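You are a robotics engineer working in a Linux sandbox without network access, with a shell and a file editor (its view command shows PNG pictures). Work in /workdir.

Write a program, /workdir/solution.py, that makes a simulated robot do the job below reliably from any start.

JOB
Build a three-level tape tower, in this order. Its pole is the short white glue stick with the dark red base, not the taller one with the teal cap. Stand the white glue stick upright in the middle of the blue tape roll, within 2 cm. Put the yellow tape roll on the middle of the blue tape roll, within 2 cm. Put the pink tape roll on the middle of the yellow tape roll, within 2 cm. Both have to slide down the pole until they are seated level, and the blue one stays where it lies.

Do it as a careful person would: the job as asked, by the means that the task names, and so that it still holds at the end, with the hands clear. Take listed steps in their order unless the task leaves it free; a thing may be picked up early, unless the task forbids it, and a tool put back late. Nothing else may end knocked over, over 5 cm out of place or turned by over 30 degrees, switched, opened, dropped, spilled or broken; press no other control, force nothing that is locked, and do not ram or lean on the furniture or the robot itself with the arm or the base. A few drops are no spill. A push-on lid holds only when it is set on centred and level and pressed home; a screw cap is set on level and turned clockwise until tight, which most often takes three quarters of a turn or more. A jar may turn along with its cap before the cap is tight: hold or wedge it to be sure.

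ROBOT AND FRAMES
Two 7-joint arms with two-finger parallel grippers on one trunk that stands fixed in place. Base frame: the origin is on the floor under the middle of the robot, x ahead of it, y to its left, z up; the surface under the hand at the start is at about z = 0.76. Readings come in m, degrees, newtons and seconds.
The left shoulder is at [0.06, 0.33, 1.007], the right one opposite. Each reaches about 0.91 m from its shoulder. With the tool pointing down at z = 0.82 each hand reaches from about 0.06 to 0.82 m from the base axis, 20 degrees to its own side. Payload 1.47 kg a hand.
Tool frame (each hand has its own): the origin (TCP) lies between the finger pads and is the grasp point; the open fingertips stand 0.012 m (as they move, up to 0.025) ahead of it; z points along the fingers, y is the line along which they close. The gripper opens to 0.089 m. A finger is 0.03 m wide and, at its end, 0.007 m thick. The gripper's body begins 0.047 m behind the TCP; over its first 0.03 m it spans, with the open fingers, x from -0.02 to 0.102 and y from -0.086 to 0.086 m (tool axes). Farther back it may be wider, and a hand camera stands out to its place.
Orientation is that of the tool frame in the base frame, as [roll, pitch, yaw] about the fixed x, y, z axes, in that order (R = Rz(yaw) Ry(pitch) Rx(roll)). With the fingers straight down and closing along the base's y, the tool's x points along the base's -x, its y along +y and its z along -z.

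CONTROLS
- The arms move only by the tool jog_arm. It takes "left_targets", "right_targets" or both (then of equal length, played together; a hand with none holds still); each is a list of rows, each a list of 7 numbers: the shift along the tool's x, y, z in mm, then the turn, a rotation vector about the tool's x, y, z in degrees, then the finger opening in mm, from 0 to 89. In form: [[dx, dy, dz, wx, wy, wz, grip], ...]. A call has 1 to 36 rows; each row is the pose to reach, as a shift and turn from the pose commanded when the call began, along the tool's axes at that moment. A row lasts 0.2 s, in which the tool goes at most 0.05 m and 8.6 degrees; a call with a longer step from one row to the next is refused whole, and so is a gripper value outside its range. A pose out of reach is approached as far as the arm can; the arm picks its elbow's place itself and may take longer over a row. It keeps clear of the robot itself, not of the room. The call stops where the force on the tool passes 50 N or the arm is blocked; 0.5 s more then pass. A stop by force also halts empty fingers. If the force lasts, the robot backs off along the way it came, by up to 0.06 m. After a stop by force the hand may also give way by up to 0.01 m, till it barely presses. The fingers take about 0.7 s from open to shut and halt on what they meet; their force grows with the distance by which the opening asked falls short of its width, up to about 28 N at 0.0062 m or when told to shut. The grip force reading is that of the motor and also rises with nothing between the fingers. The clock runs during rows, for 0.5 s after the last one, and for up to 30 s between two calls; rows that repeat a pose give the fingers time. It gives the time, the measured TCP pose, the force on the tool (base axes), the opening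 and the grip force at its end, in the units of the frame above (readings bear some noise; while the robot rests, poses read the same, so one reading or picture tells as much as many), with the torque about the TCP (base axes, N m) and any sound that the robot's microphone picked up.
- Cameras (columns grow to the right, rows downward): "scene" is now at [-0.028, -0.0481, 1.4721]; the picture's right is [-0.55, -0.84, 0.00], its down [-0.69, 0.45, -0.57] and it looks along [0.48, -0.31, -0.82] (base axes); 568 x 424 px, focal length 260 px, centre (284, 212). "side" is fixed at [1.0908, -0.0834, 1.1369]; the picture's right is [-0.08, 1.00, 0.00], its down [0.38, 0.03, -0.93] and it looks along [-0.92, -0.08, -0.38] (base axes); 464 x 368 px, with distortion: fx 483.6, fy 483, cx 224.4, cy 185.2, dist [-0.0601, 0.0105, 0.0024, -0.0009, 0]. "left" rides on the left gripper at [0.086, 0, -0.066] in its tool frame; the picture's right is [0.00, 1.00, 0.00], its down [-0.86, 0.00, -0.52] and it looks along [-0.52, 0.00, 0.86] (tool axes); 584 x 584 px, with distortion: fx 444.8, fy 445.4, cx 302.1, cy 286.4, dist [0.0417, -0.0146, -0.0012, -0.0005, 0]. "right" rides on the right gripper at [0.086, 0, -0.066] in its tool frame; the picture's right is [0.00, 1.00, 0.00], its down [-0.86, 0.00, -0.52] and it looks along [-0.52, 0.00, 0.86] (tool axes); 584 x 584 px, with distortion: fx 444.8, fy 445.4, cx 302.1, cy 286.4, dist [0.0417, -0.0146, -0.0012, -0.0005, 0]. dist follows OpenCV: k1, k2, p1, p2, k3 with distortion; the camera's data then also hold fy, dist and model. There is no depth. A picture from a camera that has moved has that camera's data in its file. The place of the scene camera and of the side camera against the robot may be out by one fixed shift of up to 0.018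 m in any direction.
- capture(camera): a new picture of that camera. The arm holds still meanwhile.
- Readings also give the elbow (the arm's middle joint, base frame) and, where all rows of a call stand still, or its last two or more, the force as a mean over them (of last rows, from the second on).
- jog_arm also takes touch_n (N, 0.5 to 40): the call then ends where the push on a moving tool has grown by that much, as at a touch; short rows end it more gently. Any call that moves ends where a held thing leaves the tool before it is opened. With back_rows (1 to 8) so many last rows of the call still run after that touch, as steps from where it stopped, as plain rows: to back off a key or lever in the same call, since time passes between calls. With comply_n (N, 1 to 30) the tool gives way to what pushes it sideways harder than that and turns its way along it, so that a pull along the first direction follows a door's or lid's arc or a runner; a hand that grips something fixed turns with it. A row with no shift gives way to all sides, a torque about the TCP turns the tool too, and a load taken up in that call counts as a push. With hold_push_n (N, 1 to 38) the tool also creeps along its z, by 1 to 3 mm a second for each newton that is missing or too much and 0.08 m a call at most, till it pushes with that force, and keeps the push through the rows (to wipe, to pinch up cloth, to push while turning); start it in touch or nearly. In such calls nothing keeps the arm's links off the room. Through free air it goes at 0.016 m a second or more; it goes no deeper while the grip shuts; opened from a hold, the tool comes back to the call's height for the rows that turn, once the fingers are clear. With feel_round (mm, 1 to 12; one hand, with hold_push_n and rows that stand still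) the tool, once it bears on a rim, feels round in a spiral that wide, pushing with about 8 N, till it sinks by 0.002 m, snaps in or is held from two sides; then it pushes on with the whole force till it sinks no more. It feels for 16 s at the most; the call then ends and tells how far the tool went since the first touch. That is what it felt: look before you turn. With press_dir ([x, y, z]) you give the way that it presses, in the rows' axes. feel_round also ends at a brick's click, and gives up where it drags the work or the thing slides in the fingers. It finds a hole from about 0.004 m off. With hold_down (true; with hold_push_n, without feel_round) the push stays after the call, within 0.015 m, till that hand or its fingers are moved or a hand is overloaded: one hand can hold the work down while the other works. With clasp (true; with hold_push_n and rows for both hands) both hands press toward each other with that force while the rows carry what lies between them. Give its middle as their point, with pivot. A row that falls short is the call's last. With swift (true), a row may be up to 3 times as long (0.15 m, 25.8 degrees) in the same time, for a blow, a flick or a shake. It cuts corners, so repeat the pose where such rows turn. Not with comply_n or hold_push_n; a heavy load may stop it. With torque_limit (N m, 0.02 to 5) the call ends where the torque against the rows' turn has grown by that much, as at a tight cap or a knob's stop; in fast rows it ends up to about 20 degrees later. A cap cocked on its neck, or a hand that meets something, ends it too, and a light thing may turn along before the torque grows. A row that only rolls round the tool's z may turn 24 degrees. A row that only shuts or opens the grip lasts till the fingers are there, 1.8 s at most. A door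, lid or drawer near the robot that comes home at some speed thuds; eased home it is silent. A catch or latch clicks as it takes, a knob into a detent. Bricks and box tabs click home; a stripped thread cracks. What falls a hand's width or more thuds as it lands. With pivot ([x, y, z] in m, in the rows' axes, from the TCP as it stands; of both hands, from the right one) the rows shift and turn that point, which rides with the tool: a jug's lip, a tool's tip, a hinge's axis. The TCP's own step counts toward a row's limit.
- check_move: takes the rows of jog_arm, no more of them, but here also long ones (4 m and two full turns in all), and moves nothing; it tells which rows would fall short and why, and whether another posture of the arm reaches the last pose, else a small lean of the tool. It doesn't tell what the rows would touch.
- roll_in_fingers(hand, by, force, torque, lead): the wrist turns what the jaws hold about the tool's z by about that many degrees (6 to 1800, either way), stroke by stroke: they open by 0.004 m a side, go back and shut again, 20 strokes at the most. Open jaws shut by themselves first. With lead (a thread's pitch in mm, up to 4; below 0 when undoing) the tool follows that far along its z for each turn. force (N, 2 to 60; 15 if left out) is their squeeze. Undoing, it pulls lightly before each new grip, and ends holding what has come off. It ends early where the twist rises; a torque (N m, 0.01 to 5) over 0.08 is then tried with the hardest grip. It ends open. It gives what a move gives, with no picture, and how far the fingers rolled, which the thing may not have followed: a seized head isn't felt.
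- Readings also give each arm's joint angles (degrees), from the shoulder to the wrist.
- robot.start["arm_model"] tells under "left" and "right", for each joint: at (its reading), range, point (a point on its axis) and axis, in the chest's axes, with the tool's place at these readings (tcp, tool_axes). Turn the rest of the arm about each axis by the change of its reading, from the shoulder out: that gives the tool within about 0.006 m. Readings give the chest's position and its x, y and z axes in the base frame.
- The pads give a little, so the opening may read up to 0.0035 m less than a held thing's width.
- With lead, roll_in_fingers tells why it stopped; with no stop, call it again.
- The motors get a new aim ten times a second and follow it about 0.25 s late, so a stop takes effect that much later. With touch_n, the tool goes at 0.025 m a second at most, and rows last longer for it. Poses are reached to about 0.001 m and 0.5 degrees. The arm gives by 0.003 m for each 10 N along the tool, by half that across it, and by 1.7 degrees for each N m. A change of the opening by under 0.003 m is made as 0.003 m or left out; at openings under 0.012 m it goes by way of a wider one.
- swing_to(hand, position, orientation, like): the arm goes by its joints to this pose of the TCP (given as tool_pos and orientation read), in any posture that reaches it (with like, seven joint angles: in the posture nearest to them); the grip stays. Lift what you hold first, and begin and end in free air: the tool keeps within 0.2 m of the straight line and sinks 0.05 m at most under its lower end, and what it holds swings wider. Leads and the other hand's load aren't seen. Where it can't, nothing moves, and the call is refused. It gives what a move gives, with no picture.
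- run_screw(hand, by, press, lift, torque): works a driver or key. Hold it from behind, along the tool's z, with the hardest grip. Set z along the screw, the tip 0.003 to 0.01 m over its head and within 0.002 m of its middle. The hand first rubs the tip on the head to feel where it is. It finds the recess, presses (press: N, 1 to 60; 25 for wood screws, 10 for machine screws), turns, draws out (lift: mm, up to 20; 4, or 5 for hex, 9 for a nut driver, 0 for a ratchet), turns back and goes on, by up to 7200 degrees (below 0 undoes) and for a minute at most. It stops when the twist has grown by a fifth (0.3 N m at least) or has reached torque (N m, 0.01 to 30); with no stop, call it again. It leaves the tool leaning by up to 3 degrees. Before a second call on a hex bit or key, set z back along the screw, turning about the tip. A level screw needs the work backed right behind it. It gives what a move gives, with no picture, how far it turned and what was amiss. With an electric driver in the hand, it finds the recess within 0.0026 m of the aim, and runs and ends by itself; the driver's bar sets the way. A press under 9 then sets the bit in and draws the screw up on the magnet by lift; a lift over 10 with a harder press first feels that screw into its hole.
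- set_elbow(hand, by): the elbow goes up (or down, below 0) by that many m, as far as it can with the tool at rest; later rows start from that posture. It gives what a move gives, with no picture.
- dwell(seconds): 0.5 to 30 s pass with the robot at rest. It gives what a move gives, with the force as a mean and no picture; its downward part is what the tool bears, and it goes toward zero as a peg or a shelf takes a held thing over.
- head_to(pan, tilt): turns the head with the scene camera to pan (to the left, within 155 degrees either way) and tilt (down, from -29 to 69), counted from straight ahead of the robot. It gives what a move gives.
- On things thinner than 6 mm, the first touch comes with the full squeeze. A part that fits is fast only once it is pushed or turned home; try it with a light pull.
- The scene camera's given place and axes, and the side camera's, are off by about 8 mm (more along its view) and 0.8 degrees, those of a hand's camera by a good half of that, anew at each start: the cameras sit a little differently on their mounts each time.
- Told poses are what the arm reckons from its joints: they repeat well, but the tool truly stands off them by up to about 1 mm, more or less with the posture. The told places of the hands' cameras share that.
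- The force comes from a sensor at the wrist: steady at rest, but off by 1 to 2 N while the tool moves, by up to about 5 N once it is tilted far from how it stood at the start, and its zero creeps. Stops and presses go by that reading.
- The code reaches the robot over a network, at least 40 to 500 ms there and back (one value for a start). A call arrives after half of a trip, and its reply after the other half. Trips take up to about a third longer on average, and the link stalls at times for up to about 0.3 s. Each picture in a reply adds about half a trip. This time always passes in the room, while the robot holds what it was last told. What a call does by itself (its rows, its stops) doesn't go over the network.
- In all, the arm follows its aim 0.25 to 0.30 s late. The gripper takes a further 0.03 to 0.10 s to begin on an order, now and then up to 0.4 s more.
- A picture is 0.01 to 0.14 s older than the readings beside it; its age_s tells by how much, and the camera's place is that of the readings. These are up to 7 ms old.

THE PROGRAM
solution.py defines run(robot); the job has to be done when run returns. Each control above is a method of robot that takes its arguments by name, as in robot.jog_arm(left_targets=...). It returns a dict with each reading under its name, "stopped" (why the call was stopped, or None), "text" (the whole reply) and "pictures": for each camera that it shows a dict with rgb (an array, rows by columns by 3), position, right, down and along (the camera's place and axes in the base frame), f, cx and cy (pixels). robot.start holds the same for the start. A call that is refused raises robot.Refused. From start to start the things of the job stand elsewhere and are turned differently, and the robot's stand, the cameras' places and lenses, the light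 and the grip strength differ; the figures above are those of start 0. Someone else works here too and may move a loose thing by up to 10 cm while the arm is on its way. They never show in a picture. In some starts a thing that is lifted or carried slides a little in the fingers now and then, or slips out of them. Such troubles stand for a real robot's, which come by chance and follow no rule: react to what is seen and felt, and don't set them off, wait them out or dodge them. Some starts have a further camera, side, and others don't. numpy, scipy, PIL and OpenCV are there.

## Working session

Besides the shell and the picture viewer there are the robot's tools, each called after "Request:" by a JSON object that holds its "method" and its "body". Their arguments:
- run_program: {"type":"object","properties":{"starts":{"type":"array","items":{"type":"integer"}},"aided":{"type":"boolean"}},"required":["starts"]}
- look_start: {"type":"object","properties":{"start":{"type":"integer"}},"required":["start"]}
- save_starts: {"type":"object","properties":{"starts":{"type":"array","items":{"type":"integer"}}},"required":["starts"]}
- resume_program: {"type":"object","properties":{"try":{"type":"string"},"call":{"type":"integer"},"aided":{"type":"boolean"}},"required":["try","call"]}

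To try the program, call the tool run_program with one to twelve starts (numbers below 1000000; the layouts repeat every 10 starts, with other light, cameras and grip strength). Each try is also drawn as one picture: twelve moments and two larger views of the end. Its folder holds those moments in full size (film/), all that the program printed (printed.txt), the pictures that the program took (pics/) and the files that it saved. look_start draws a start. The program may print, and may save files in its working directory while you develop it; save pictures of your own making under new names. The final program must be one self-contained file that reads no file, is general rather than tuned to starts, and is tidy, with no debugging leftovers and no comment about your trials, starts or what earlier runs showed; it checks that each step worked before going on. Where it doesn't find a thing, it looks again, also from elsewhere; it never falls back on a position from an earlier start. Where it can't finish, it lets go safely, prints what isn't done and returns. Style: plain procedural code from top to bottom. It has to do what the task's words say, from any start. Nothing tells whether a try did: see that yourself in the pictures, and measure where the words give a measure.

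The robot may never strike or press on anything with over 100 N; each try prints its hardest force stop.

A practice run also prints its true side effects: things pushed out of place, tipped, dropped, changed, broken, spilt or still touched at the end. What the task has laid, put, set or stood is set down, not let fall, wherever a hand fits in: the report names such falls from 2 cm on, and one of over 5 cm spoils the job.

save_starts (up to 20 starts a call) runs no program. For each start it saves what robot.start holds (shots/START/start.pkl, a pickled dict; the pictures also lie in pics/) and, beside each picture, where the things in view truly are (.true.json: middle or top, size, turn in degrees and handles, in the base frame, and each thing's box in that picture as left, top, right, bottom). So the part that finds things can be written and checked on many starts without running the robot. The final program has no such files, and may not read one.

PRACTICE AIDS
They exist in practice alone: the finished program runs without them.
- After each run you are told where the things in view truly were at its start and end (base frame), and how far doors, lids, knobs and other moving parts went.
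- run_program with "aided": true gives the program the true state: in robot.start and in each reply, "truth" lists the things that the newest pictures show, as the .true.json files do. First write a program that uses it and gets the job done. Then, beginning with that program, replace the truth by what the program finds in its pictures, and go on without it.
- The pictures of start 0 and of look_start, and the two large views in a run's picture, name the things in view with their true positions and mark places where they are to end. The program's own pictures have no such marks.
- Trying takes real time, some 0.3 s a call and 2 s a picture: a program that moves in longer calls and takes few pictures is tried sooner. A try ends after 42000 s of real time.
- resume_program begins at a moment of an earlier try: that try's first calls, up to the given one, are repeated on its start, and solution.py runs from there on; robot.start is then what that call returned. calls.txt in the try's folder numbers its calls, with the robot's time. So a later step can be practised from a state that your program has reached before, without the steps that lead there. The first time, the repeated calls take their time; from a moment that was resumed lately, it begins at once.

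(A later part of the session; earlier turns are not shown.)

Request:
{"method": "run_program", "body": {"starts": [100,211,322,433,544,655,766,877,988,1099]}}

```text
start 100: the program ran to its end; ended at 179 s after 100 calls; force stops 0; side effects: none; picture: runs/020_start100/film.png
truly, at the start (base frame, m): empty glue stick middle [0.588, -0.257, 0.797], turned 156.0 degrees; white craft table top [0.85, 0.3, 0.76], turned -90.0 degrees; yellow washi tape middle [0.519, -0.156, 0.767], turned -119.0 degrees; blue washi tape middle [0.628, -0.16, 0.767], turned -90.0 degrees; pink washi tape middle [0.436, -0.076, 0.767], turned 11.0 degrees; green washi tape middle [0.57, 0.075, 0.767], turned -90.0 degrees; ink blending tool middle [0.72, -0.15, 0.797], turned -90.0 degrees; teal ink pad lid middle [0.707, -0.331, 0.773], turned -85.0 degrees; black ink pad lid middle [0.716, -0.435, 0.773], turned -74.0 degrees; teal ink pad middle [0.707, -0.331, 0.767], turned -85.0 degrees; paste spatula middle [0.792, -0.072, 0.769], turned 6.0 degrees; black ink pad middle [0.716, -0.435, 0.767], turned -74.0 degrees; coral ink pad lid middle [0.712, -0.232, 0.773], turned -97.0 degrees; coral ink pad middle [0.712, -0.232, 0.767], turned -97.0 degrees; rainbow binder page middle [0.855, 0.121, 0.761], its own corners [[0.75, 0.194, 0.761], [0.75, 0.048, 0.761], [0.96, 0.048, 0.761], [0.96, 0.194, 0.761]], 100% lying open; amen stamp middle [0.788, -0.312, 0.771], turned -99.0 degrees
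truly, at the end (base frame, m): empty glue stick middle [0.629, -0.159, 0.797], turned -175.0 degrees; white craft table top [0.85, 0.3, 0.76], turned -90.0 degrees; yellow washi tape middle [0.63, -0.159, 0.782], turned -123.0 degrees; blue washi tape middle [0.628, -0.16, 0.767], turned -90.0 degrees; pink washi tape middle [0.629, -0.159, 0.797], turned 14.0 degrees; black ink pad lid middle [0.716, -0.435, 0.773], turned -74.0 degrees; heart print wing cutout middle [0.7, 0.531, 0.761], its own corners [[0.685, 0.552, 0.76], [0.676, 0.52, 0.761], [0.713, 0.497, 0.765], [0.727, 0.557, 0.76]], 100% lying open; black ink pad middle [0.716, -0.435, 0.767], turned -74.0 degrees; teal ink pad lid middle [0.707, -0.331, 0.773], turned -85.0 degrees; seven-leaf sprig cutout middle [0.709, 0.558, 0.762], its own corners [[0.682, 0.576, 0.763], [0.691, 0.55, 0.762], [0.727, 0.541, 0.762], [0.736, 0.563, 0.762]], 100% lying open; small lace butterfly middle [0.715, 0.54, 0.762], its own corners [[0.691, 0.56, 0.761], [0.691, 0.52, 0.762], [0.736, 0.511, 0.763], [0.741, 0.565, 0.761]], 100% lying open; teal ink pad middle [0.707, -0.331, 0.767], turned -85.0 degrees; long rose cutout middle [0.734, 0.548, 0.761], its own corners [[0.693, 0.576, 0.761], [0.721, 0.531, 0.761], [0.78, 0.526, 0.761], [0.716, 0.581, 0.761]], 100% lying open; spotted lace butterfly middle [0.746, 0.552, 0.763], its own corners [[0.724, 0.572, 0.763], [0.724, 0.532, 0.763], [0.765, 0.514, 0.763], [0.765, 0.59, 0.763]], 100% lying open; jar lid middle [0.785, 0.423, 0.809], turned -78.0 degrees; texture paste jar middle [0.785, 0.423, 0.786], turned -78.0 degrees
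The tower stands.

start 211: the program ran to its end; ended at 213 s after 116 calls; force stops 0; side effects: none; picture: runs/020_start211/film.png
truly, at the start (base frame, m): empty glue stick middle [0.756, -0.033, 0.797], turned -68.0 degrees; white craft table top [0.95, 0.3, 0.76], turned -90.0 degrees; yellow washi tape middle [0.559, 0.258, 0.767], turned -112.0 degrees; blue washi tape middle [0.617, -0.078, 0.767], turned -90.0 degrees; pink washi tape middle [0.518, -0.038, 0.767], turned 125.0 degrees; green washi tape middle [0.67, 0.34, 0.767], turned -90.0 degrees; coral ink pad lid middle [0.812, -0.232, 0.773], turned -97.0 degrees; ink blending tool middle [0.82, -0.15, 0.797], turned -90.0 degrees; coral ink pad middle [0.812, -0.232, 0.767], turned -97.0 degrees; teal ink pad lid middle [0.807, -0.331, 0.773], turned -85.0 degrees; teal ink pad middle [0.807, -0.331, 0.767], turned -85.0 degrees
truly, at the end (base frame, m): empty glue stick middle [0.617, -0.078, 0.797], turned -67.0 degrees; white craft table top [0.95, 0.3, 0.76], turned -90.0 degrees; yellow washi tape middle [0.618, -0.078, 0.782], turned -141.0 degrees; blue washi tape middle [0.617, -0.078, 0.767], turned -90.0 degrees; pink washi tape middle [0.617, -0.077, 0.797], turned -43.0 degrees; green washi tape middle [0.67, 0.34, 0.767], turned -90.0 degrees
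The tower stands.

start 322: the program ran to its end; ended at 462 s after 283 calls; force stops 0; side effects: none; picture: runs/020_start322/film.png
truly, at the start (base frame, m): empty glue stick middle [0.575, 0.0, 0.797], turned 17.0 degrees; white craft table top [0.9, 0.25, 0.76], turned -90.0 degrees; yellow washi tape middle [0.68, 0.194, 0.767], turned 91.0 degrees; blue washi tape middle [0.491, 0.173, 0.767], turned -90.0 degrees; pink washi tape middle [0.496, -0.029, 0.767], turned -177.0 degrees; green washi tape middle [0.62, 0.335, 0.767], turned -90.0 degrees; ink blending tool middle [0.77, -0.2, 0.797], turned -90.0 degrees; heart print wing cutout middle [0.75, 0.481, 0.761], its own corners [[0.735, 0.502, 0.76], [0.726, 0.47, 0.761], [0.763, 0.447, 0.765], [0.777, 0.507, 0.76]], 100% lying open; jar lid middle [0.835, 0.373, 0.809], turned -78.0 degrees; small lace butterfly middle [0.765, 0.49, 0.762], its own corners [[0.741, 0.51, 0.761], [0.741, 0.469, 0.762], [0.786, 0.461, 0.763], [0.791, 0.514, 0.761]], 100% lying open; seven-leaf sprig cutout middle [0.759, 0.508, 0.762], its own corners [[0.732, 0.526, 0.763], [0.741, 0.499, 0.762], [0.777, 0.491, 0.762], [0.786, 0.513, 0.762]], 100% lying open; texture paste jar middle [0.835, 0.373, 0.786], turned -78.0 degrees; coral ink pad lid middle [0.762, -0.282, 0.773], turned -97.0 degrees; coral ink pad middle [0.762, -0.282, 0.767], turned -97.0 degrees; long rose cutout middle [0.784, 0.498, 0.761], its own corners [[0.743, 0.526, 0.761], [0.771, 0.481, 0.761], [0.83, 0.476, 0.761], [0.766, 0.531, 0.761]], 100% lying open
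truly, at the end (base frame, m): empty glue stick middle [0.492, 0.173, 0.797], turned -99.0 degrees; white craft table top [0.9, 0.25, 0.76], turned -90.0 degrees; yellow washi tape middle [0.493, 0.172, 0.782], turned 65.0 degrees; blue washi tape middle [0.491, 0.173, 0.767], turned -90.0 degrees; pink washi tape middle [0.492, 0.174, 0.797], turned -123.0 degrees; green washi tape middle [0.62, 0.335, 0.767], turned -90.0 degrees; heart print wing cutout middle [0.75, 0.481, 0.761], its own corners [[0.735, 0.502, 0.76], [0.726, 0.47, 0.761], [0.763, 0.447, 0.765], [0.777, 0.507, 0.76]], 100% lying open; teal ink pad lid middle [0.757, -0.381, 0.773], turned -85.0 degrees; black ink pad lid middle [0.766, -0.485, 0.773], turned -74.0 degrees; seven-leaf sprig cutout middle [0.759, 0.508, 0.762], its own corners [[0.732, 0.526, 0.763], [0.741, 0.499, 0.762], [0.777, 0.491, 0.762], [0.786, 0.513, 0.762]], 100% lying open; teal ink pad middle [0.757, -0.381, 0.767], turned -85.0 degrees; black ink pad middle [0.766, -0.485, 0.767], turned -74.0 degrees; small lace butterfly middle [0.765, 0.49, 0.762], its own corners [[0.741, 0.51, 0.761], [0.741, 0.469, 0.762], [0.786, 0.461, 0.763], [0.791, 0.514, 0.761]], 100% lying open
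Setback: the glue stick has slipped in the fingers
Setback: the glue stick has slipped in the fingers
Setback: the glue stick has slipped in the fingers
Setback: the glue stick has slipped in the fingers
Setback: the glue stick found nothing to rest on
Setback: the glue stick has slipped in the fingers
Setback: the glue stick has slipped in the fingers
Setback: the glue stick found nothing to rest on
The tower stands.

start 433: the program ran to its end; ended at 214 s after 108 calls; force stops 0; side effects: none; picture: runs/020_start433/film.png
truly, at the start (base frame, m): empty glue stick middle [0.722, 0.013, 0.797], turned 82.0 degrees; white craft table top [0.85, 0.3, 0.76], turned -90.0 degrees; yellow washi tape middle [0.659, 0.199, 0.767], turned -13.0 degrees; blue washi tape middle [0.681, 0.098, 0.767], turned -90.0 degrees; pink washi tape middle [0.472, -0.087, 0.767], turned 173.0 degrees; green washi tape middle [0.483, 0.22, 0.767], turned -90.0 degrees; ink blending tool middle [0.72, -0.15, 0.797], turned -90.0 degrees; jar lid middle [0.785, 0.423, 0.809], turned -78.0 degrees; coral ink pad lid middle [0.712, -0.232, 0.773], turned -97.0 degrees; coral ink pad middle [0.712, -0.232, 0.767], turned -97.0 degrees; texture paste jar middle [0.785, 0.423, 0.786], turned -78.0 degrees; heart print wing cutout middle [0.7, 0.531, 0.761], its own corners [[0.685, 0.552, 0.76], [0.676, 0.52, 0.761], [0.713, 0.497, 0.765], [0.727, 0.557, 0.76]], 100% lying open; small lace butterfly middle [0.715, 0.54, 0.762], its own corners [[0.691, 0.56, 0.761], [0.691, 0.52, 0.762], [0.736, 0.511, 0.763], [0.741, 0.565, 0.761]], 100% lying open; teal ink pad lid middle [0.707, -0.331, 0.773], turned -85.0 degrees; seven-leaf sprig cutout middle [0.709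, 0.558, 0.762], its own corners [[0.682, 0.576, 0.763], [0.691, 0.55, 0.762], [0.727, 0.541, 0.762], [0.736, 0.563, 0.762]], 100% lying open; teal ink pad middle [0.707, -0.331, 0.767], turned -85.0 degrees
truly, at the end (base frame, m): empty glue stick middle [0.681, 0.098, 0.797], turned 87.0 degrees; white craft table top [0.85, 0.3, 0.76], turned -90.0 degrees; yellow washi tape middle [0.682, 0.097, 0.782], turned -41.0 degrees; blue washi tape middle [0.681, 0.098, 0.767], turned -90.0 degrees; pink washi tape middle [0.681, 0.098, 0.797], turned -142.0 degrees; green washi tape middle [0.483, 0.22, 0.767], turned -90.0 degrees; black ink pad lid middle [0.716, -0.435, 0.773], turned -74.0 degrees; heart print wing cutout middle [0.7, 0.531, 0.761], its own corners [[0.685, 0.552, 0.76], [0.676, 0.52, 0.761], [0.713, 0.497, 0.765], [0.727, 0.557, 0.76]], 100% lying open; black ink pad middle [0.716, -0.435, 0.767], turned -74.0 degrees; teal ink pad lid middle [0.707, -0.331, 0.773], turned -85.0 degrees; seven-leaf sprig cutout middle [0.709, 0.558, 0.762], its own corners [[0.682, 0.576, 0.763], [0.691, 0.55, 0.762], [0.727, 0.541, 0.762], [0.736, 0.563, 0.762]], 100% lying open; small lace butterfly middle [0.715, 0.54, 0.762], its own corners [[0.691, 0.56, 0.761], [0.691, 0.52, 0.762], [0.736, 0.511, 0.763], [0.741, 0.565, 0.761]], 100% lying open; teal ink pad middle [0.707, -0.331, 0.767], turned -85.0 degrees; spotted lace butterfly middle [0.746, 0.552, 0.763], its own corners [[0.724, 0.572, 0.763], [0.724, 0.532, 0.763], [0.765, 0.514, 0.763], [0.765, 0.59, 0.763]], 100% lying open; jar lid middle [0.785, 0.423, 0.809], turned -78.0 degrees; texture paste jar middle [0.785, 0.423, 0.786], turned -78.0 degrees
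The tower stands.

start 544: the program ran to its end; ended at 221 s after 111 calls; force stops 0; side effects: none; picture: runs/020_start544/film.png
truly, at the start (base frame, m): empty glue stick middle [0.67, -0.096, 0.797], turned -57.0 degrees; white craft table top [0.9, 0.3, 0.76], turned -90.0 degrees; yellow washi tape middle [0.536, -0.009, 0.767], turned -45.0 degrees; blue washi tape middle [0.504, -0.127, 0.767], turned -90.0 degrees; pink washi tape middle [0.462, 0.04, 0.767], turned 12.0 degrees; teal ink pad lid middle [0.757, -0.331, 0.773], turned -85.0 degrees; teal ink pad middle [0.757, -0.331, 0.767], turned -85.0 degrees; green washi tape middle [0.62, 0.174, 0.767], turned -90.0 degrees; coral ink pad lid middle [0.762, -0.232, 0.773], turned -97.0 degrees; coral ink pad middle [0.762, -0.232, 0.767], turned -97.0 degrees; black ink pad lid middle [0.766, -0.435, 0.773], turned -74.0 degrees; black ink pad middle [0.766, -0.435, 0.767], turned -74.0 degrees; ink blending tool middle [0.77, -0.15, 0.797], turned -90.0 degrees; amen stamp middle [0.838, -0.312, 0.771], turned -99.0 degrees; heart stamp middle [0.888, -0.272, 0.771], turned -76.0 degrees; leaf stamp middle [0.858, -0.472, 0.771], turned -10.0 degrees
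truly, at the end (base frame, m): empty glue stick middle [0.504, -0.126, 0.797], turned -54.0 degrees; white craft table top [0.9, 0.3, 0.76], turned -90.0 degrees; yellow washi tape middle [0.505, -0.127, 0.782], turned -94.0 degrees; blue washi tape middle [0.504, -0.127, 0.767], turned -90.0 degrees; pink washi tape middle [0.505, -0.126, 0.797], turned 67.0 degrees; heart print wing cutout middle [0.75, 0.531, 0.761], its own corners [[0.735, 0.552, 0.76], [0.726, 0.52, 0.761], [0.763, 0.497, 0.765], [0.777, 0.557, 0.76]], 100% lying open; green washi tape middle [0.62, 0.174, 0.767], turned -90.0 degrees; black ink pad lid middle [0.766, -0.435, 0.773], turned -74.0 degrees; black ink pad middle [0.766, -0.435, 0.767], turned -74.0 degrees; teal ink pad lid middle [0.757, -0.331, 0.773], turned -85.0 degrees; small lace butterfly middle [0.765, 0.54, 0.762], its own corners [[0.741, 0.56, 0.761], [0.741, 0.52, 0.762], [0.786, 0.511, 0.763], [0.791, 0.565, 0.761]], 100% lying open; teal ink pad middle [0.757, -0.331, 0.767], turned -85.0 degrees
The tower stands.

start 655: the program ran to its end; ended at 196 s after 116 calls; force stops 0; side effects: none; picture: runs/020_start655/film.png
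truly, at the start (base frame, m): empty glue stick middle [0.735, 0.228, 0.797], turned 143.0 degrees; white craft table top [0.9, 0.35, 0.76], turned -90.0 degrees; yellow washi tape middle [0.69, 0.074, 0.767], turned 51.0 degrees; blue washi tape middle [0.596, -0.217, 0.767], turned -90.0 degrees; pink washi tape middle [0.526, -0.128, 0.767], turned -160.0 degrees; teal ink pad lid middle [0.757, -0.281, 0.773], turned -85.0 degrees; teal ink pad middle [0.757, -0.281, 0.767], turned -85.0 degrees; heart print wing cutout middle [0.75, 0.581, 0.761], its own corners [[0.735, 0.602, 0.76], [0.726, 0.57, 0.761], [0.763, 0.547, 0.765], [0.777, 0.607, 0.76]], 100% lying open; black ink pad lid middle [0.766, -0.385, 0.773], turned -74.0 degrees; seven-leaf sprig cutout middle [0.759, 0.608, 0.762], its own corners [[0.732, 0.626, 0.763], [0.741, 0.599, 0.762], [0.777, 0.591, 0.762], [0.786, 0.613, 0.762]], 100% lying open; black ink pad middle [0.766, -0.385, 0.767], turned -74.0 degrees; small lace butterfly middle [0.765, 0.59, 0.762], its own corners [[0.741, 0.61, 0.761], [0.741, 0.569, 0.762], [0.786, 0.561, 0.763], [0.791, 0.614, 0.761]], 100% lying open; coral ink pad lid middle [0.762, -0.182, 0.773], turned -97.0 degrees; long rose cutout middle [0.784, 0.598, 0.761], its own corners [[0.743, 0.626, 0.761], [0.771, 0.581, 0.761], [0.83, 0.576, 0.761], [0.766, 0.631, 0.761]], 100% lying open; coral ink pad middle [0.762, -0.182, 0.767], turned -97.0 degrees; thin-veined lace butterfly middle [0.793, 0.602, 0.762], its own corners [[0.773, 0.622, 0.763], [0.773, 0.586, 0.763], [0.813, 0.573, 0.762], [0.804, 0.635, 0.762]], 100% lying open
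truly, at the end (base frame, m): empty glue stick middle [0.596, -0.218, 0.797], turned 106.0 degrees; white craft table top [0.9, 0.35, 0.76], turned -90.0 degrees; yellow washi tape middle [0.597, -0.219, 0.782], turned -50.0 degrees; blue washi tape middle [0.596, -0.217, 0.767], turned -90.0 degrees; pink washi tape middle [0.595, -0.218, 0.797], turned 168.0 degrees; green washi tape middle [0.62, 0.185, 0.767], turned -90.0 degrees; black ink pad lid middle [0.766, -0.385, 0.773], turned -74.0 degrees; heart print wing cutout middle [0.75, 0.581, 0.761], its own corners [[0.735, 0.602, 0.76], [0.726, 0.57, 0.761], [0.763, 0.547, 0.765], [0.777, 0.607, 0.76]], 100% lying open; black ink pad middle [0.766, -0.385, 0.767], turned -74.0 degrees
The tower stands.

start 766: the program ran to its end; ended at 219 s after 115 calls; force stops 0; side effects: none; picture: runs/020_start766/film.png
truly, at the start (base frame, m): empty glue stick middle [0.683, 0.156, 0.797], turned -119.0 degrees; white craft table top [0.85, 0.35, 0.76], turned -90.0 degrees; yellow washi tape middle [0.614, 0.336, 0.767], turned -16.0 degrees; blue washi tape middle [0.418, 0.124, 0.767], turned -90.0 degrees; pink washi tape middle [0.592, -0.092, 0.767], turned 33.0 degrees; ink blending tool middle [0.72, -0.1, 0.797], turned -90.0 degrees; coral ink pad lid middle [0.712, -0.182, 0.773], turned -97.0 degrees; coral ink pad middle [0.712, -0.182, 0.767], turned -97.0 degrees; teal ink pad lid middle [0.707, -0.281, 0.773], turned -85.0 degrees; teal ink pad middle [0.707, -0.281, 0.767], turned -85.0 degrees; paste spatula middle [0.792, -0.022, 0.769], turned 6.0 degrees; green washi tape middle [0.57, 0.223, 0.767], turned -90.0 degrees; amen stamp middle [0.788, -0.262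, 0.771], turned -99.0 degrees; black ink pad lid middle [0.716, -0.385, 0.773], turned -74.0 degrees; black ink pad middle [0.716, -0.385, 0.767], turned -74.0 degrees
truly, at the end (base frame, m): empty glue stick middle [0.418, 0.125, 0.797], turned 87.0 degrees; white craft table top [0.85, 0.35, 0.76], turned -90.0 degrees; yellow washi tape middle [0.418, 0.124, 0.782], turned 174.0 degrees; blue washi tape middle [0.418, 0.124, 0.767], turned -90.0 degrees; pink washi tape middle [0.419, 0.126, 0.797], turned -98.0 degrees; green washi tape middle [0.57, 0.223, 0.767], turned -90.0 degrees; black ink pad lid middle [0.716, -0.385, 0.773], turned -74.0 degrees; heart print wing cutout middle [0.7, 0.581, 0.761], its own corners [[0.685, 0.602, 0.76], [0.676, 0.57, 0.761], [0.713, 0.547, 0.765], [0.727, 0.607, 0.76]], 100% lying open; small lace butterfly middle [0.715, 0.59, 0.762], its own corners [[0.691, 0.61, 0.761], [0.691, 0.569, 0.762], [0.736, 0.561, 0.763], [0.741, 0.614, 0.761]], 100% lying open; seven-leaf sprig cutout middle [0.709, 0.608, 0.762], its own corners [[0.682, 0.626, 0.763], [0.691, 0.599, 0.762], [0.727, 0.591, 0.762], [0.736, 0.613, 0.762]], 100% lying open; teal ink pad lid middle [0.707, -0.281, 0.773], turned -85.0 degrees; jar lid middle [0.785, 0.473, 0.809], turned -78.0 degrees; spotted lace butterfly middle [0.746, 0.602, 0.763], its own corners [[0.724, 0.622, 0.763], [0.724, 0.582, 0.763], [0.765, 0.564, 0.763], [0.765, 0.64, 0.763]], 100% lying open; texture paste jar middle [0.785, 0.473, 0.786], turned -78.0 degrees
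The tower stands.

start 877: the program ran to its end; ended at 196 s after 109 calls; force stops 0; side effects: none; picture: runs/020_start877/film.png
truly, at the start (base frame, m): empty glue stick middle [0.615, 0.185, 0.797], turned 132.0 degrees; white craft table top [0.85, 0.35, 0.76], turned -90.0 degrees; yellow washi tape middle [0.459, 0.317, 0.767], turned 169.0 degrees; blue washi tape middle [0.502, 0.169, 0.767], turned -90.0 degrees; pink washi tape middle [0.432, -0.014, 0.767], turned -131.0 degrees; green washi tape middle [0.538, 0.27, 0.767], turned -90.0 degrees; jar lid middle [0.785, 0.473, 0.809], turned -78.0 degrees; texture paste jar middle [0.785, 0.473, 0.786], turned -78.0 degrees; heart print wing cutout middle [0.7, 0.581, 0.761], its own corners [[0.685, 0.602, 0.76], [0.676, 0.57, 0.761], [0.713, 0.547, 0.765], [0.727, 0.607, 0.76]], 100% lying open; small lace butterfly middle [0.715, 0.59, 0.762], its own corners [[0.691, 0.61, 0.761], [0.691, 0.57, 0.762], [0.736, 0.561, 0.763], [0.741, 0.615, 0.761]], 100% lying open; ink blending tool middle [0.72, -0.1, 0.797], turned -90.0 degrees; seven-leaf sprig cutout middle [0.709, 0.608, 0.762], its own corners [[0.682, 0.626, 0.763], [0.691, 0.6, 0.762], [0.727, 0.591, 0.762], [0.736, 0.613, 0.762]], 100% lying open; long rose cutout middle [0.734, 0.598, 0.761], its own corners [[0.693, 0.626, 0.761], [0.721, 0.581, 0.761], [0.78, 0.576, 0.761], [0.716, 0.631, 0.761]], 100% lying open; spotted lace butterfly middle [0.746, 0.602, 0.763], its own corners [[0.724, 0.622, 0.763], [0.724, 0.582, 0.763], [0.765, 0.564, 0.763], [0.765, 0.64, 0.763]], 100% lying open; leaf stencil middle [0.84, 0.321, 0.761], its own corners [[0.76, 0.394, 0.761], [0.767, 0.241, 0.762], [0.919, 0.248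, 0.762], [0.912, 0.401, 0.762]], 100% lying open; coral ink pad lid middle [0.712, -0.182, 0.773], turned -97.0 degrees
truly, at the end (base frame, m): empty glue stick middle [0.502, 0.168, 0.797], turned 10.0 degrees; white craft table top [0.85, 0.35, 0.76], turned -90.0 degrees; yellow washi tape middle [0.503, 0.168, 0.782], turned 130.0 degrees; blue washi tape middle [0.502, 0.169, 0.767], turned -90.0 degrees; pink washi tape middle [0.503, 0.168, 0.797], turned -109.0 degrees; green washi tape middle [0.538, 0.27, 0.767], turned -90.0 degrees; black ink pad lid middle [0.716, -0.385, 0.773], turned -74.0 degrees; heart print wing cutout middle [0.7, 0.581, 0.761], its own corners [[0.685, 0.602, 0.76], [0.676, 0.57, 0.761], [0.713, 0.547, 0.765], [0.727, 0.607, 0.76]], 100% lying open; small lace butterfly middle [0.715, 0.59, 0.762], its own corners [[0.691, 0.61, 0.761], [0.691, 0.57, 0.762], [0.736, 0.561, 0.763], [0.741, 0.615, 0.761]], 100% lying open; teal ink pad lid middle [0.707, -0.281, 0.773], turned -85.0 degrees; jar lid middle [0.785, 0.473, 0.809], turned -78.0 degrees; spotted lace butterfly middle [0.746, 0.602, 0.763], its own corners [[0.724, 0.622, 0.763], [0.724, 0.582, 0.763], [0.765, 0.564, 0.763], [0.765, 0.64, 0.763]], 100% lying open; texture paste jar middle [0.785, 0.473, 0.786], turned -78.0 degrees
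The tower stands.

start 988: the program ran to its end; ended at 181 s after 110 calls; force stops 0; side effects: none; picture: runs/020_start988/film.png
truly, at the start (base frame, m): empty glue stick middle [0.646, -0.218, 0.797], turned -131.0 degrees; white craft table top [0.9, 0.3, 0.76], turned -90.0 degrees; yellow washi tape middle [0.472, 0.18, 0.767], turned 149.0 degrees; blue washi tape middle [0.712, 0.008, 0.767], turned -90.0 degrees; pink washi tape middle [0.493, 0.038, 0.767], turned -26.0 degrees; green washi tape middle [0.62, 0.152, 0.767], turned -90.0 degrees
truly, at the end (base frame, m): empty glue stick middle [0.712, 0.008, 0.797], turned -114.0 degrees; white craft table top [0.9, 0.3, 0.76], turned -90.0 degrees; yellow washi tape middle [0.713, 0.008, 0.782], turned 122.0 degrees; blue washi tape middle [0.712, 0.008, 0.767], turned -90.0 degrees; pink washi tape middle [0.712, 0.009, 0.797], turned -40.0 degrees; heart print wing cutout middle [0.75, 0.531, 0.761], its own corners [[0.735, 0.552, 0.76], [0.726, 0.52, 0.761], [0.763, 0.497, 0.765], [0.777, 0.557, 0.76]], 100% lying open; black ink pad lid middle [0.766, -0.435, 0.773], turned -74.0 degrees; black ink pad middle [0.766, -0.435, 0.767], turned -74.0 degrees; teal ink pad lid middle [0.757, -0.331, 0.773], turned -85.0 degrees; seven-leaf sprig cutout middle [0.759, 0.558, 0.762], its own corners [[0.732, 0.576, 0.763], [0.741, 0.549, 0.762], [0.777, 0.541, 0.762], [0.786, 0.563, 0.762]], 100% lying open; small lace butterfly middle [0.765, 0.54, 0.762], its own corners [[0.741, 0.56, 0.761], [0.741, 0.519, 0.762], [0.786, 0.511, 0.763], [0.791, 0.564, 0.761]], 100% lying open; green washi tape middle [0.62, 0.152, 0.767], turned -90.0 degrees; teal ink pad middle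 [0.757, -0.331, 0.767], turned -85.0 degrees
The tower stands.

start 1099: the program ran to its end; ended at 194 s after 116 calls; force stops 0; side effects: none; picture: runs/020_start1099/film.png
truly, at the start (base frame, m): empty glue stick middle [0.782, 0.144, 0.797], turned 174.0 degrees; white craft table top [0.95, 0.3, 0.76], turned -90.0 degrees; yellow washi tape middle [0.555, 0.347, 0.767], turned -49.0 degrees; blue washi tape middle [0.712, 0.007, 0.767], turned -90.0 degrees; pink washi tape middle [0.631, -0.175, 0.767], turned -129.0 degrees; green washi tape middle [0.67, 0.286, 0.767], turned -90.0 degrees; coral ink pad lid middle [0.812, -0.232, 0.773], turned -97.0 degrees; ink blending tool middle [0.82, -0.15, 0.797], turned -90.0 degrees; coral ink pad middle [0.812, -0.232, 0.767], turned -97.0 degrees; jar lid middle [0.885, 0.423, 0.809], turned -78.0 degrees; teal ink pad lid middle [0.807, -0.331, 0.773], turned -85.0 degrees; heart print wing cutout middle [0.8, 0.531, 0.761], its own corners [[0.785, 0.552, 0.76], [0.776, 0.52, 0.761], [0.813, 0.497, 0.765], [0.827, 0.557, 0.76]], 100% lying open; teal ink pad middle [0.807, -0.331, 0.767], turned -85.0 degrees; texture paste jar middle [0.885, 0.423, 0.786], turned -78.0 degrees; small lace butterfly middle [0.815, 0.54, 0.762], its own corners [[0.791, 0.56, 0.761], [0.791, 0.52, 0.762], [0.836, 0.511, 0.763], [0.841, 0.565, 0.761]], 100% lying open; seven-leaf sprig cutout middle [0.809, 0.558, 0.762], its own corners [[0.782, 0.576, 0.763], [0.791, 0.55, 0.762], [0.827, 0.541, 0.762], [0.836, 0.563, 0.762]], 100% lying open
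truly, at the end (base frame, m): empty glue stick middle [0.712, 0.007, 0.797], turned 142.0 degrees; white craft table top [0.95, 0.3, 0.76], turned -90.0 degrees; yellow washi tape middle [0.713, 0.007, 0.782], turned -76.0 degrees; blue washi tape middle [0.712, 0.007, 0.767], turned -90.0 degrees; pink washi tape middle [0.712, 0.007, 0.797], turned -116.0 degrees; green washi tape middle [0.67, 0.286, 0.767], turned -90.0 degrees
The tower stands.
```

```bash
cd /workdir/runs/020_start322; ls . pics | head -20; wc -l calls.txt; sed -n '28,75p' calls.txt | cut -c1-230
```

```text
.:
calls.txt
film
film.png
pics
printed.txt
solution.py

pics:
000_left.json
000_left.png
000_right.json
000_right.png
000_scene.json
000_scene.png
000_side.json
000_side.png
007_left.json
007_left.png
009_left.json
283 calls.txt
28 56.0 s jog_arm
29 56.1 s capture
30 59.5 s jog_arm
31 60.7 s jog_arm
32 60.8 s capture
33 62.5 s jog_arm
34 65.9 s jog_arm
35 67.3 s jog_arm
36 68.7 s jog_arm
37 68.8 s capture
38 70.8 s jog_arm
39 72.2 s jog_arm
40 73.6 s jog_arm
41 75.0 s jog_arm
42 76.3 s jog_arm
43 77.5 s jog_arm
44 78.5 s jog_arm
45 80.7 s jog_arm
46 80.8 s capture
47 82.3 s jog_arm
48 82.3 s capture
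49 87.3 s jog_arm
50 89.4 s jog_arm
51 89.5 s capture
52 91.5 s jog_arm
53 93.9 s jog_arm
54 95.1 s jog_arm
55 96.5 s jog_arm
56 98.0 s jog_arm
57 99.4 s jog_arm
58 101.0 s jog_arm
59 102.4 s jog_arm
60 104.5 s jog_arm
61 106.8 s jog_arm
62 108.1 s jog_arm
63 110.5 s jog_arm
64 113.7 s jog_arm
65 113.8 s capture
66 115.6 s jog_arm
67 115.7 s capture
68 120.5 s jog_arm
69 124.3 s jog_arm
70 126.5 s swing_to
71 130.3 s jog_arm
72 132.3 s jog_arm
73 132.4 s capture
74 134.5 s jog_arm
75 136.8 s jog_arm
```

View /workdir/runs/020_start322/film.png

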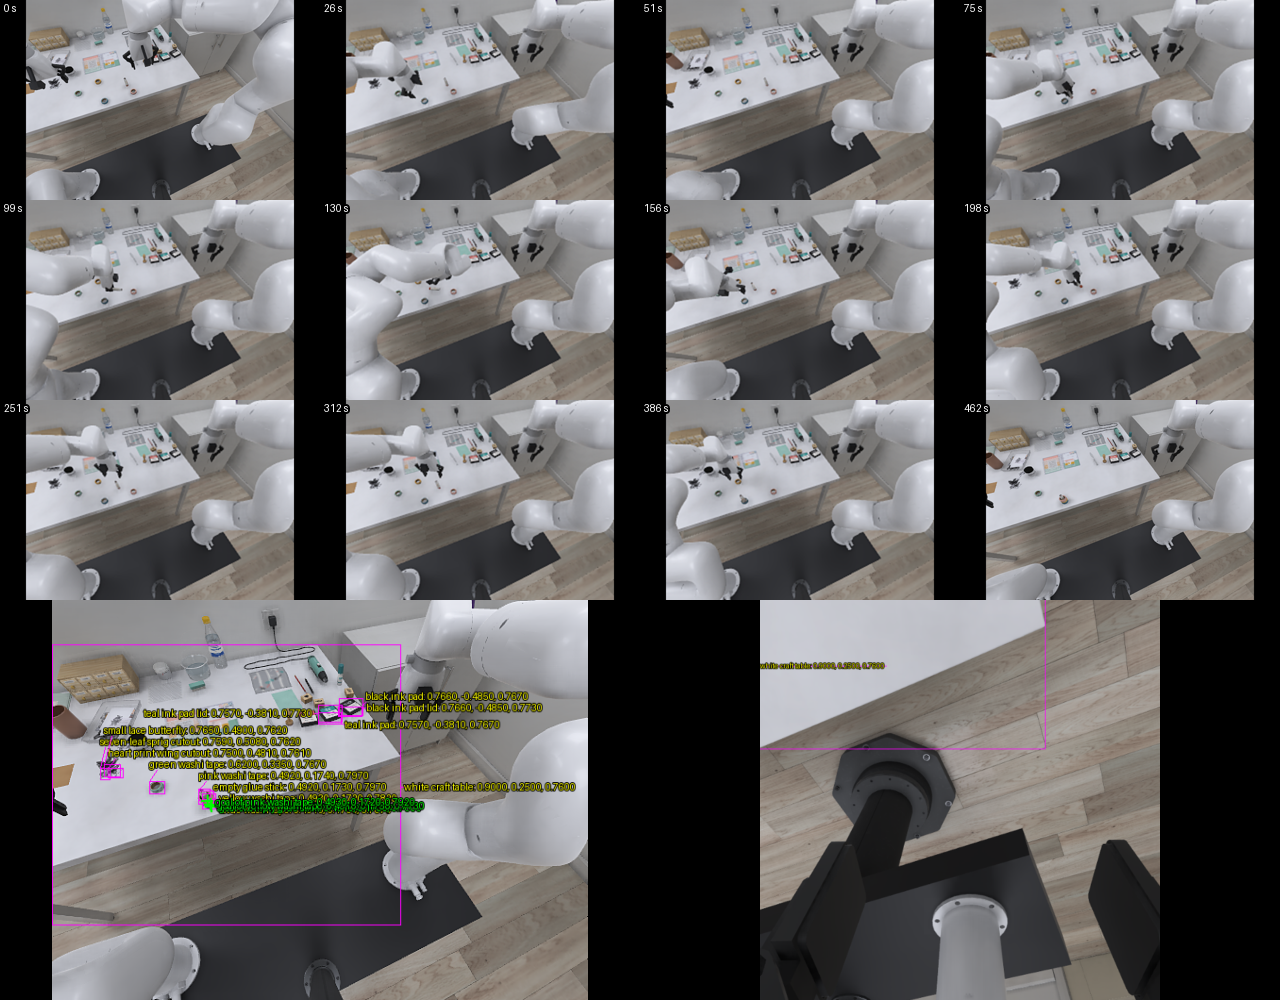

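```bash
cd /workdir && md5sum solution.py && ls runs/020_start322 && cat runs/020_start322/printed.txt && cat runs/020_start322/calls.txt | head -300 | cut -c1-170
```

```text
eec4bb08e60cbb1539ab42c74e23d634  solution.py
calls.txt
film
film.png
pics
printed.txt
solution.py
Setback: the glue stick has slipped in the fingers
Setback: the glue stick has slipped in the fingers
Setback: the glue stick has slipped in the fingers
Setback: the glue stick has slipped in the fingers
Setback: the glue stick found nothing to rest on
Setback: the glue stick has slipped in the fingers
Setback: the glue stick has slipped in the fingers
Setback: the glue stick found nothing to rest on
The tower stands.
1 4.8 s jog_arm
2 7.0 s jog_arm
3 11.8 s jog_arm
4 13.3 s jog_arm
5 13.3 s capture
6 17.6 s jog_arm
7 17.7 s capture
8 20.7 s jog_arm
9 20.8 s capture
10 23.0 s jog_arm
11 23.1 s capture
12 26.3 s jog_arm
13 26.4 s capture
14 30.0 s jog_arm
15 33.3 s jog_arm
16 33.3 s capture
17 36.9 s jog_arm
18 37.0 s capture
19 39.7 s jog_arm
20 39.8 s capture
21 42.1 s jog_arm
22 42.1 s capture
23 45.6 s jog_arm
24 45.7 s capture
25 50.7 s jog_arm
26 53.7 s jog_arm
27 53.8 s capture
28 56.0 s jog_arm
29 56.1 s capture
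30 59.5 s jog_arm
31 60.7 s jog_arm
32 60.8 s capture
33 62.5 s jog_arm
34 65.9 s jog_arm
35 67.3 s jog_arm
36 68.7 s jog_arm
37 68.8 s capture
38 70.8 s jog_arm
39 72.2 s jog_arm
40 73.6 s jog_arm
41 75.0 s jog_arm
42 76.3 s jog_arm
43 77.5 s jog_arm
44 78.5 s jog_arm
45 80.7 s jog_arm
46 80.8 s capture
47 82.3 s jog_arm
48 82.3 s capture
49 87.3 s jog_arm
50 89.4 s jog_arm
51 89.5 s capture
52 91.5 s jog_arm
53 93.9 s jog_arm
54 95.1 s jog_arm
55 96.5 s jog_arm
56 98.0 s jog_arm
57 99.4 s jog_arm
58 101.0 s jog_arm
59 102.4 s jog_arm
60 104.5 s jog_arm
61 106.8 s jog_arm
62 108.1 s jog_arm
63 110.5 s jog_arm
64 113.7 s jog_arm
65 113.8 s capture
66 115.6 s jog_arm
67 115.7 s capture
68 120.5 s jog_arm
69 124.3 s jog_arm
70 126.5 s swing_to
71 130.3 s jog_arm
72 132.3 s jog_arm
73 132.4 s capture
74 134.5 s jog_arm
75 136.8 s jog_arm
76 138.0 s jog_arm
77 139.4 s jog_arm
78 140.8 s jog_arm
79 142.7 s jog_arm
80 144.3 s jog_arm
81 146.1 s jog_arm
82 148.1 s jog_arm
83 149.3 s jog_arm
84 150.5 s jog_arm
85 152.5 s jog_arm
86 155.8 s jog_arm
87 155.8 s capture
88 157.7 s jog_arm
89 157.7 s capture
90 160.6 s jog_arm
91 161.8 s jog_arm
92 161.9 s capture
93 163.6 s jog_arm
94 167.0 s jog_arm
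95 168.4 s jog_arm
96 169.8 s jog_arm
97 169.9 s capture
98 172.6 s jog_arm
99 172.7 s capture
100 175.0 s jog_arm
101 176.2 s jog_arm
102 177.4 s jog_arm
103 179.0 s jog_arm
104 179.1 s capture
105 180.8 s jog_arm
106 180.8 s capture
107 185.5 s jog_arm
108 187.5 s jog_arm
109 187.6 s capture
110 189.6 s jog_arm
111 192.0 s jog_arm
112 193.4 s jog_arm
113 194.7 s jog_arm
114 196.5 s jog_arm
115 198.3 s jog_arm
116 200.2 s jog_arm
117 202.4 s jog_arm
118 204.6 s jog_arm
119 205.8 s jog_arm
120 208.2 s jog_arm
121 211.4 s jog_arm
122 211.5 s capture
123 213.6 s jog_arm
124 213.6 s capture
125 218.4 s jog_arm
126 220.4 s jog_arm
127 220.5 s capture
128 222.5 s jog_arm
129 224.7 s jog_arm
130 226.1 s jog_arm
131 227.6 s jog_arm
132 228.8 s jog_arm
133 230.8 s jog_arm
134 232.6 s jog_arm
135 234.4 s jog_arm
136 236.6 s jog_arm
137 239.0 s jog_arm
138 240.2 s jog_arm
139 242.3 s jog_arm
140 245.9 s jog_arm
141 246.0 s capture
142 248.0 s jog_arm
143 248.1 s capture
144 251.3 s jog_arm
145 252.6 s jog_arm
146 252.7 s capture
147 254.3 s jog_arm
148 257.5 s jog_arm
149 258.9 s jog_arm
150 260.1 s jog_arm
151 260.2 s capture
152 262.2 s jog_arm
153 262.2 s capture
154 264.6 s jog_arm
155 266.0 s jog_arm
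156 268.0 s jog_arm
157 271.8 s jog_arm
158 273.1 s jog_arm
159 274.3 s jog_arm
160 275.9 s jog_arm
161 277.9 s jog_arm
162 278.0 s capture
163 280.0 s jog_arm
164 280.1 s capture
165 283.3 s jog_arm
166 284.6 s jog_arm
167 284.6 s capture
168 286.3 s jog_arm
169 289.5 s jog_arm
170 290.9 s jog_arm
171 292.4 s jog_arm
172 292.4 s capture
173 294.4 s jog_arm
174 294.4 s capture
175 296.6 s jog_arm
176 298.0 s jog_arm
177 300.0 s jog_arm
178 302.1 s jog_arm
179 303.3 s jog_arm
180 304.9 s jog_arm
181 306.9 s jog_arm
182 307.0 s capture
183 309.1 s jog_arm
184 309.1 s capture
185 312.5 s jog_arm
186 313.7 s jog_arm
187 313.8 s capture
188 315.4 s jog_arm
189 318.6 s jog_arm
190 320.1 s jog_arm
191 321.3 s jog_arm
192 321.4 s capture
193 323.3 s jog_arm
194 325.3 s jog_arm
195 325.4 s capture
196 327.7 s jog_arm
197 329.5 s jog_arm
198 331.5 s jog_arm
199 335.3 s jog_arm
200 336.5 s jog_arm
201 337.7 s jog_arm
202 339.3 s jog_arm
203 340.9 s jog_arm
204 341.0 s capture
205 342.9 s jog_arm
206 342.9 s capture
207 346.1 s jog_arm
208 347.3 s jog_arm
209 347.4 s capture
210 349.0 s jog_arm
211 352.4 s jog_arm
212 353.9 s jog_arm
213 355.1 s jog_arm
214 355.2 s capture
215 357.1 s jog_arm
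216 358.5 s jog_arm
217 360.5 s jog_arm
218 361.9 s jog_arm
219 362.0 s capture
220 364.6 s jog_arm
221 364.7 s capture
222 366.2 s jog_arm
223 368.2 s jog_arm
224 370.9 s jog_arm
225 372.1 s jog_arm
226 374.1 s jog_arm
227 376.7 s jog_arm
228 376.8 s capture
229 379.2 s jog_arm
230 379.3 s capture
231 382.2 s jog_arm
232 384.3 s jog_arm
233 384.3 s capture
234 386.1 s jog_arm
235 388.3 s jog_arm
236 390.2 s jog_arm
237 391.5 s jog_arm
238 391.6 s capture
239 393.8 s jog_arm
240 395.4 s jog_arm
241 396.9 s jog_arm
242 398.3 s jog_arm
243 399.9 s jog_arm
244 401.9 s jog_arm
245 403.7 s jog_arm
246 403.8 s capture
247 405.9 s jog_arm
248 406.0 s capture
249 407.4 s jog_arm
250 411.6 s jog_arm
251 413.7 s jog_arm
252 415.0 s jog_arm
253 417.2 s jog_arm
254 418.8 s jog_arm
255 418.9 s capture
256 421.3 s jog_arm
257 421.4 s capture
258 424.1 s jog_arm
259 426.1 s jog_arm
260 426.2 s capture
261 427.9 s jog_arm
262 430.1 s jog_arm
263 431.5 s jog_arm
264 432.7 s jog_arm
265 432.8 s capture
266 434.7 s jog_arm
267 436.1 s jog_arm
268 437.5 s jog_arm
269 439.1 s jog_arm
270 440.6 s jog_arm
271 441.8 s jog_arm
272 443.2 s jog_arm
273 443.3 s capture
274 445.4 s jog_arm
275 445.4 s capture
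276 446.9 s jog_arm
277 450.5 s jog_arm
278 453.1 s jog_arm
279 454.5 s jog_arm
280 456.6 s jog_arm
281 459.2 s jog_arm
282 459.2 s capture
283 462.4 s jog_arm
```

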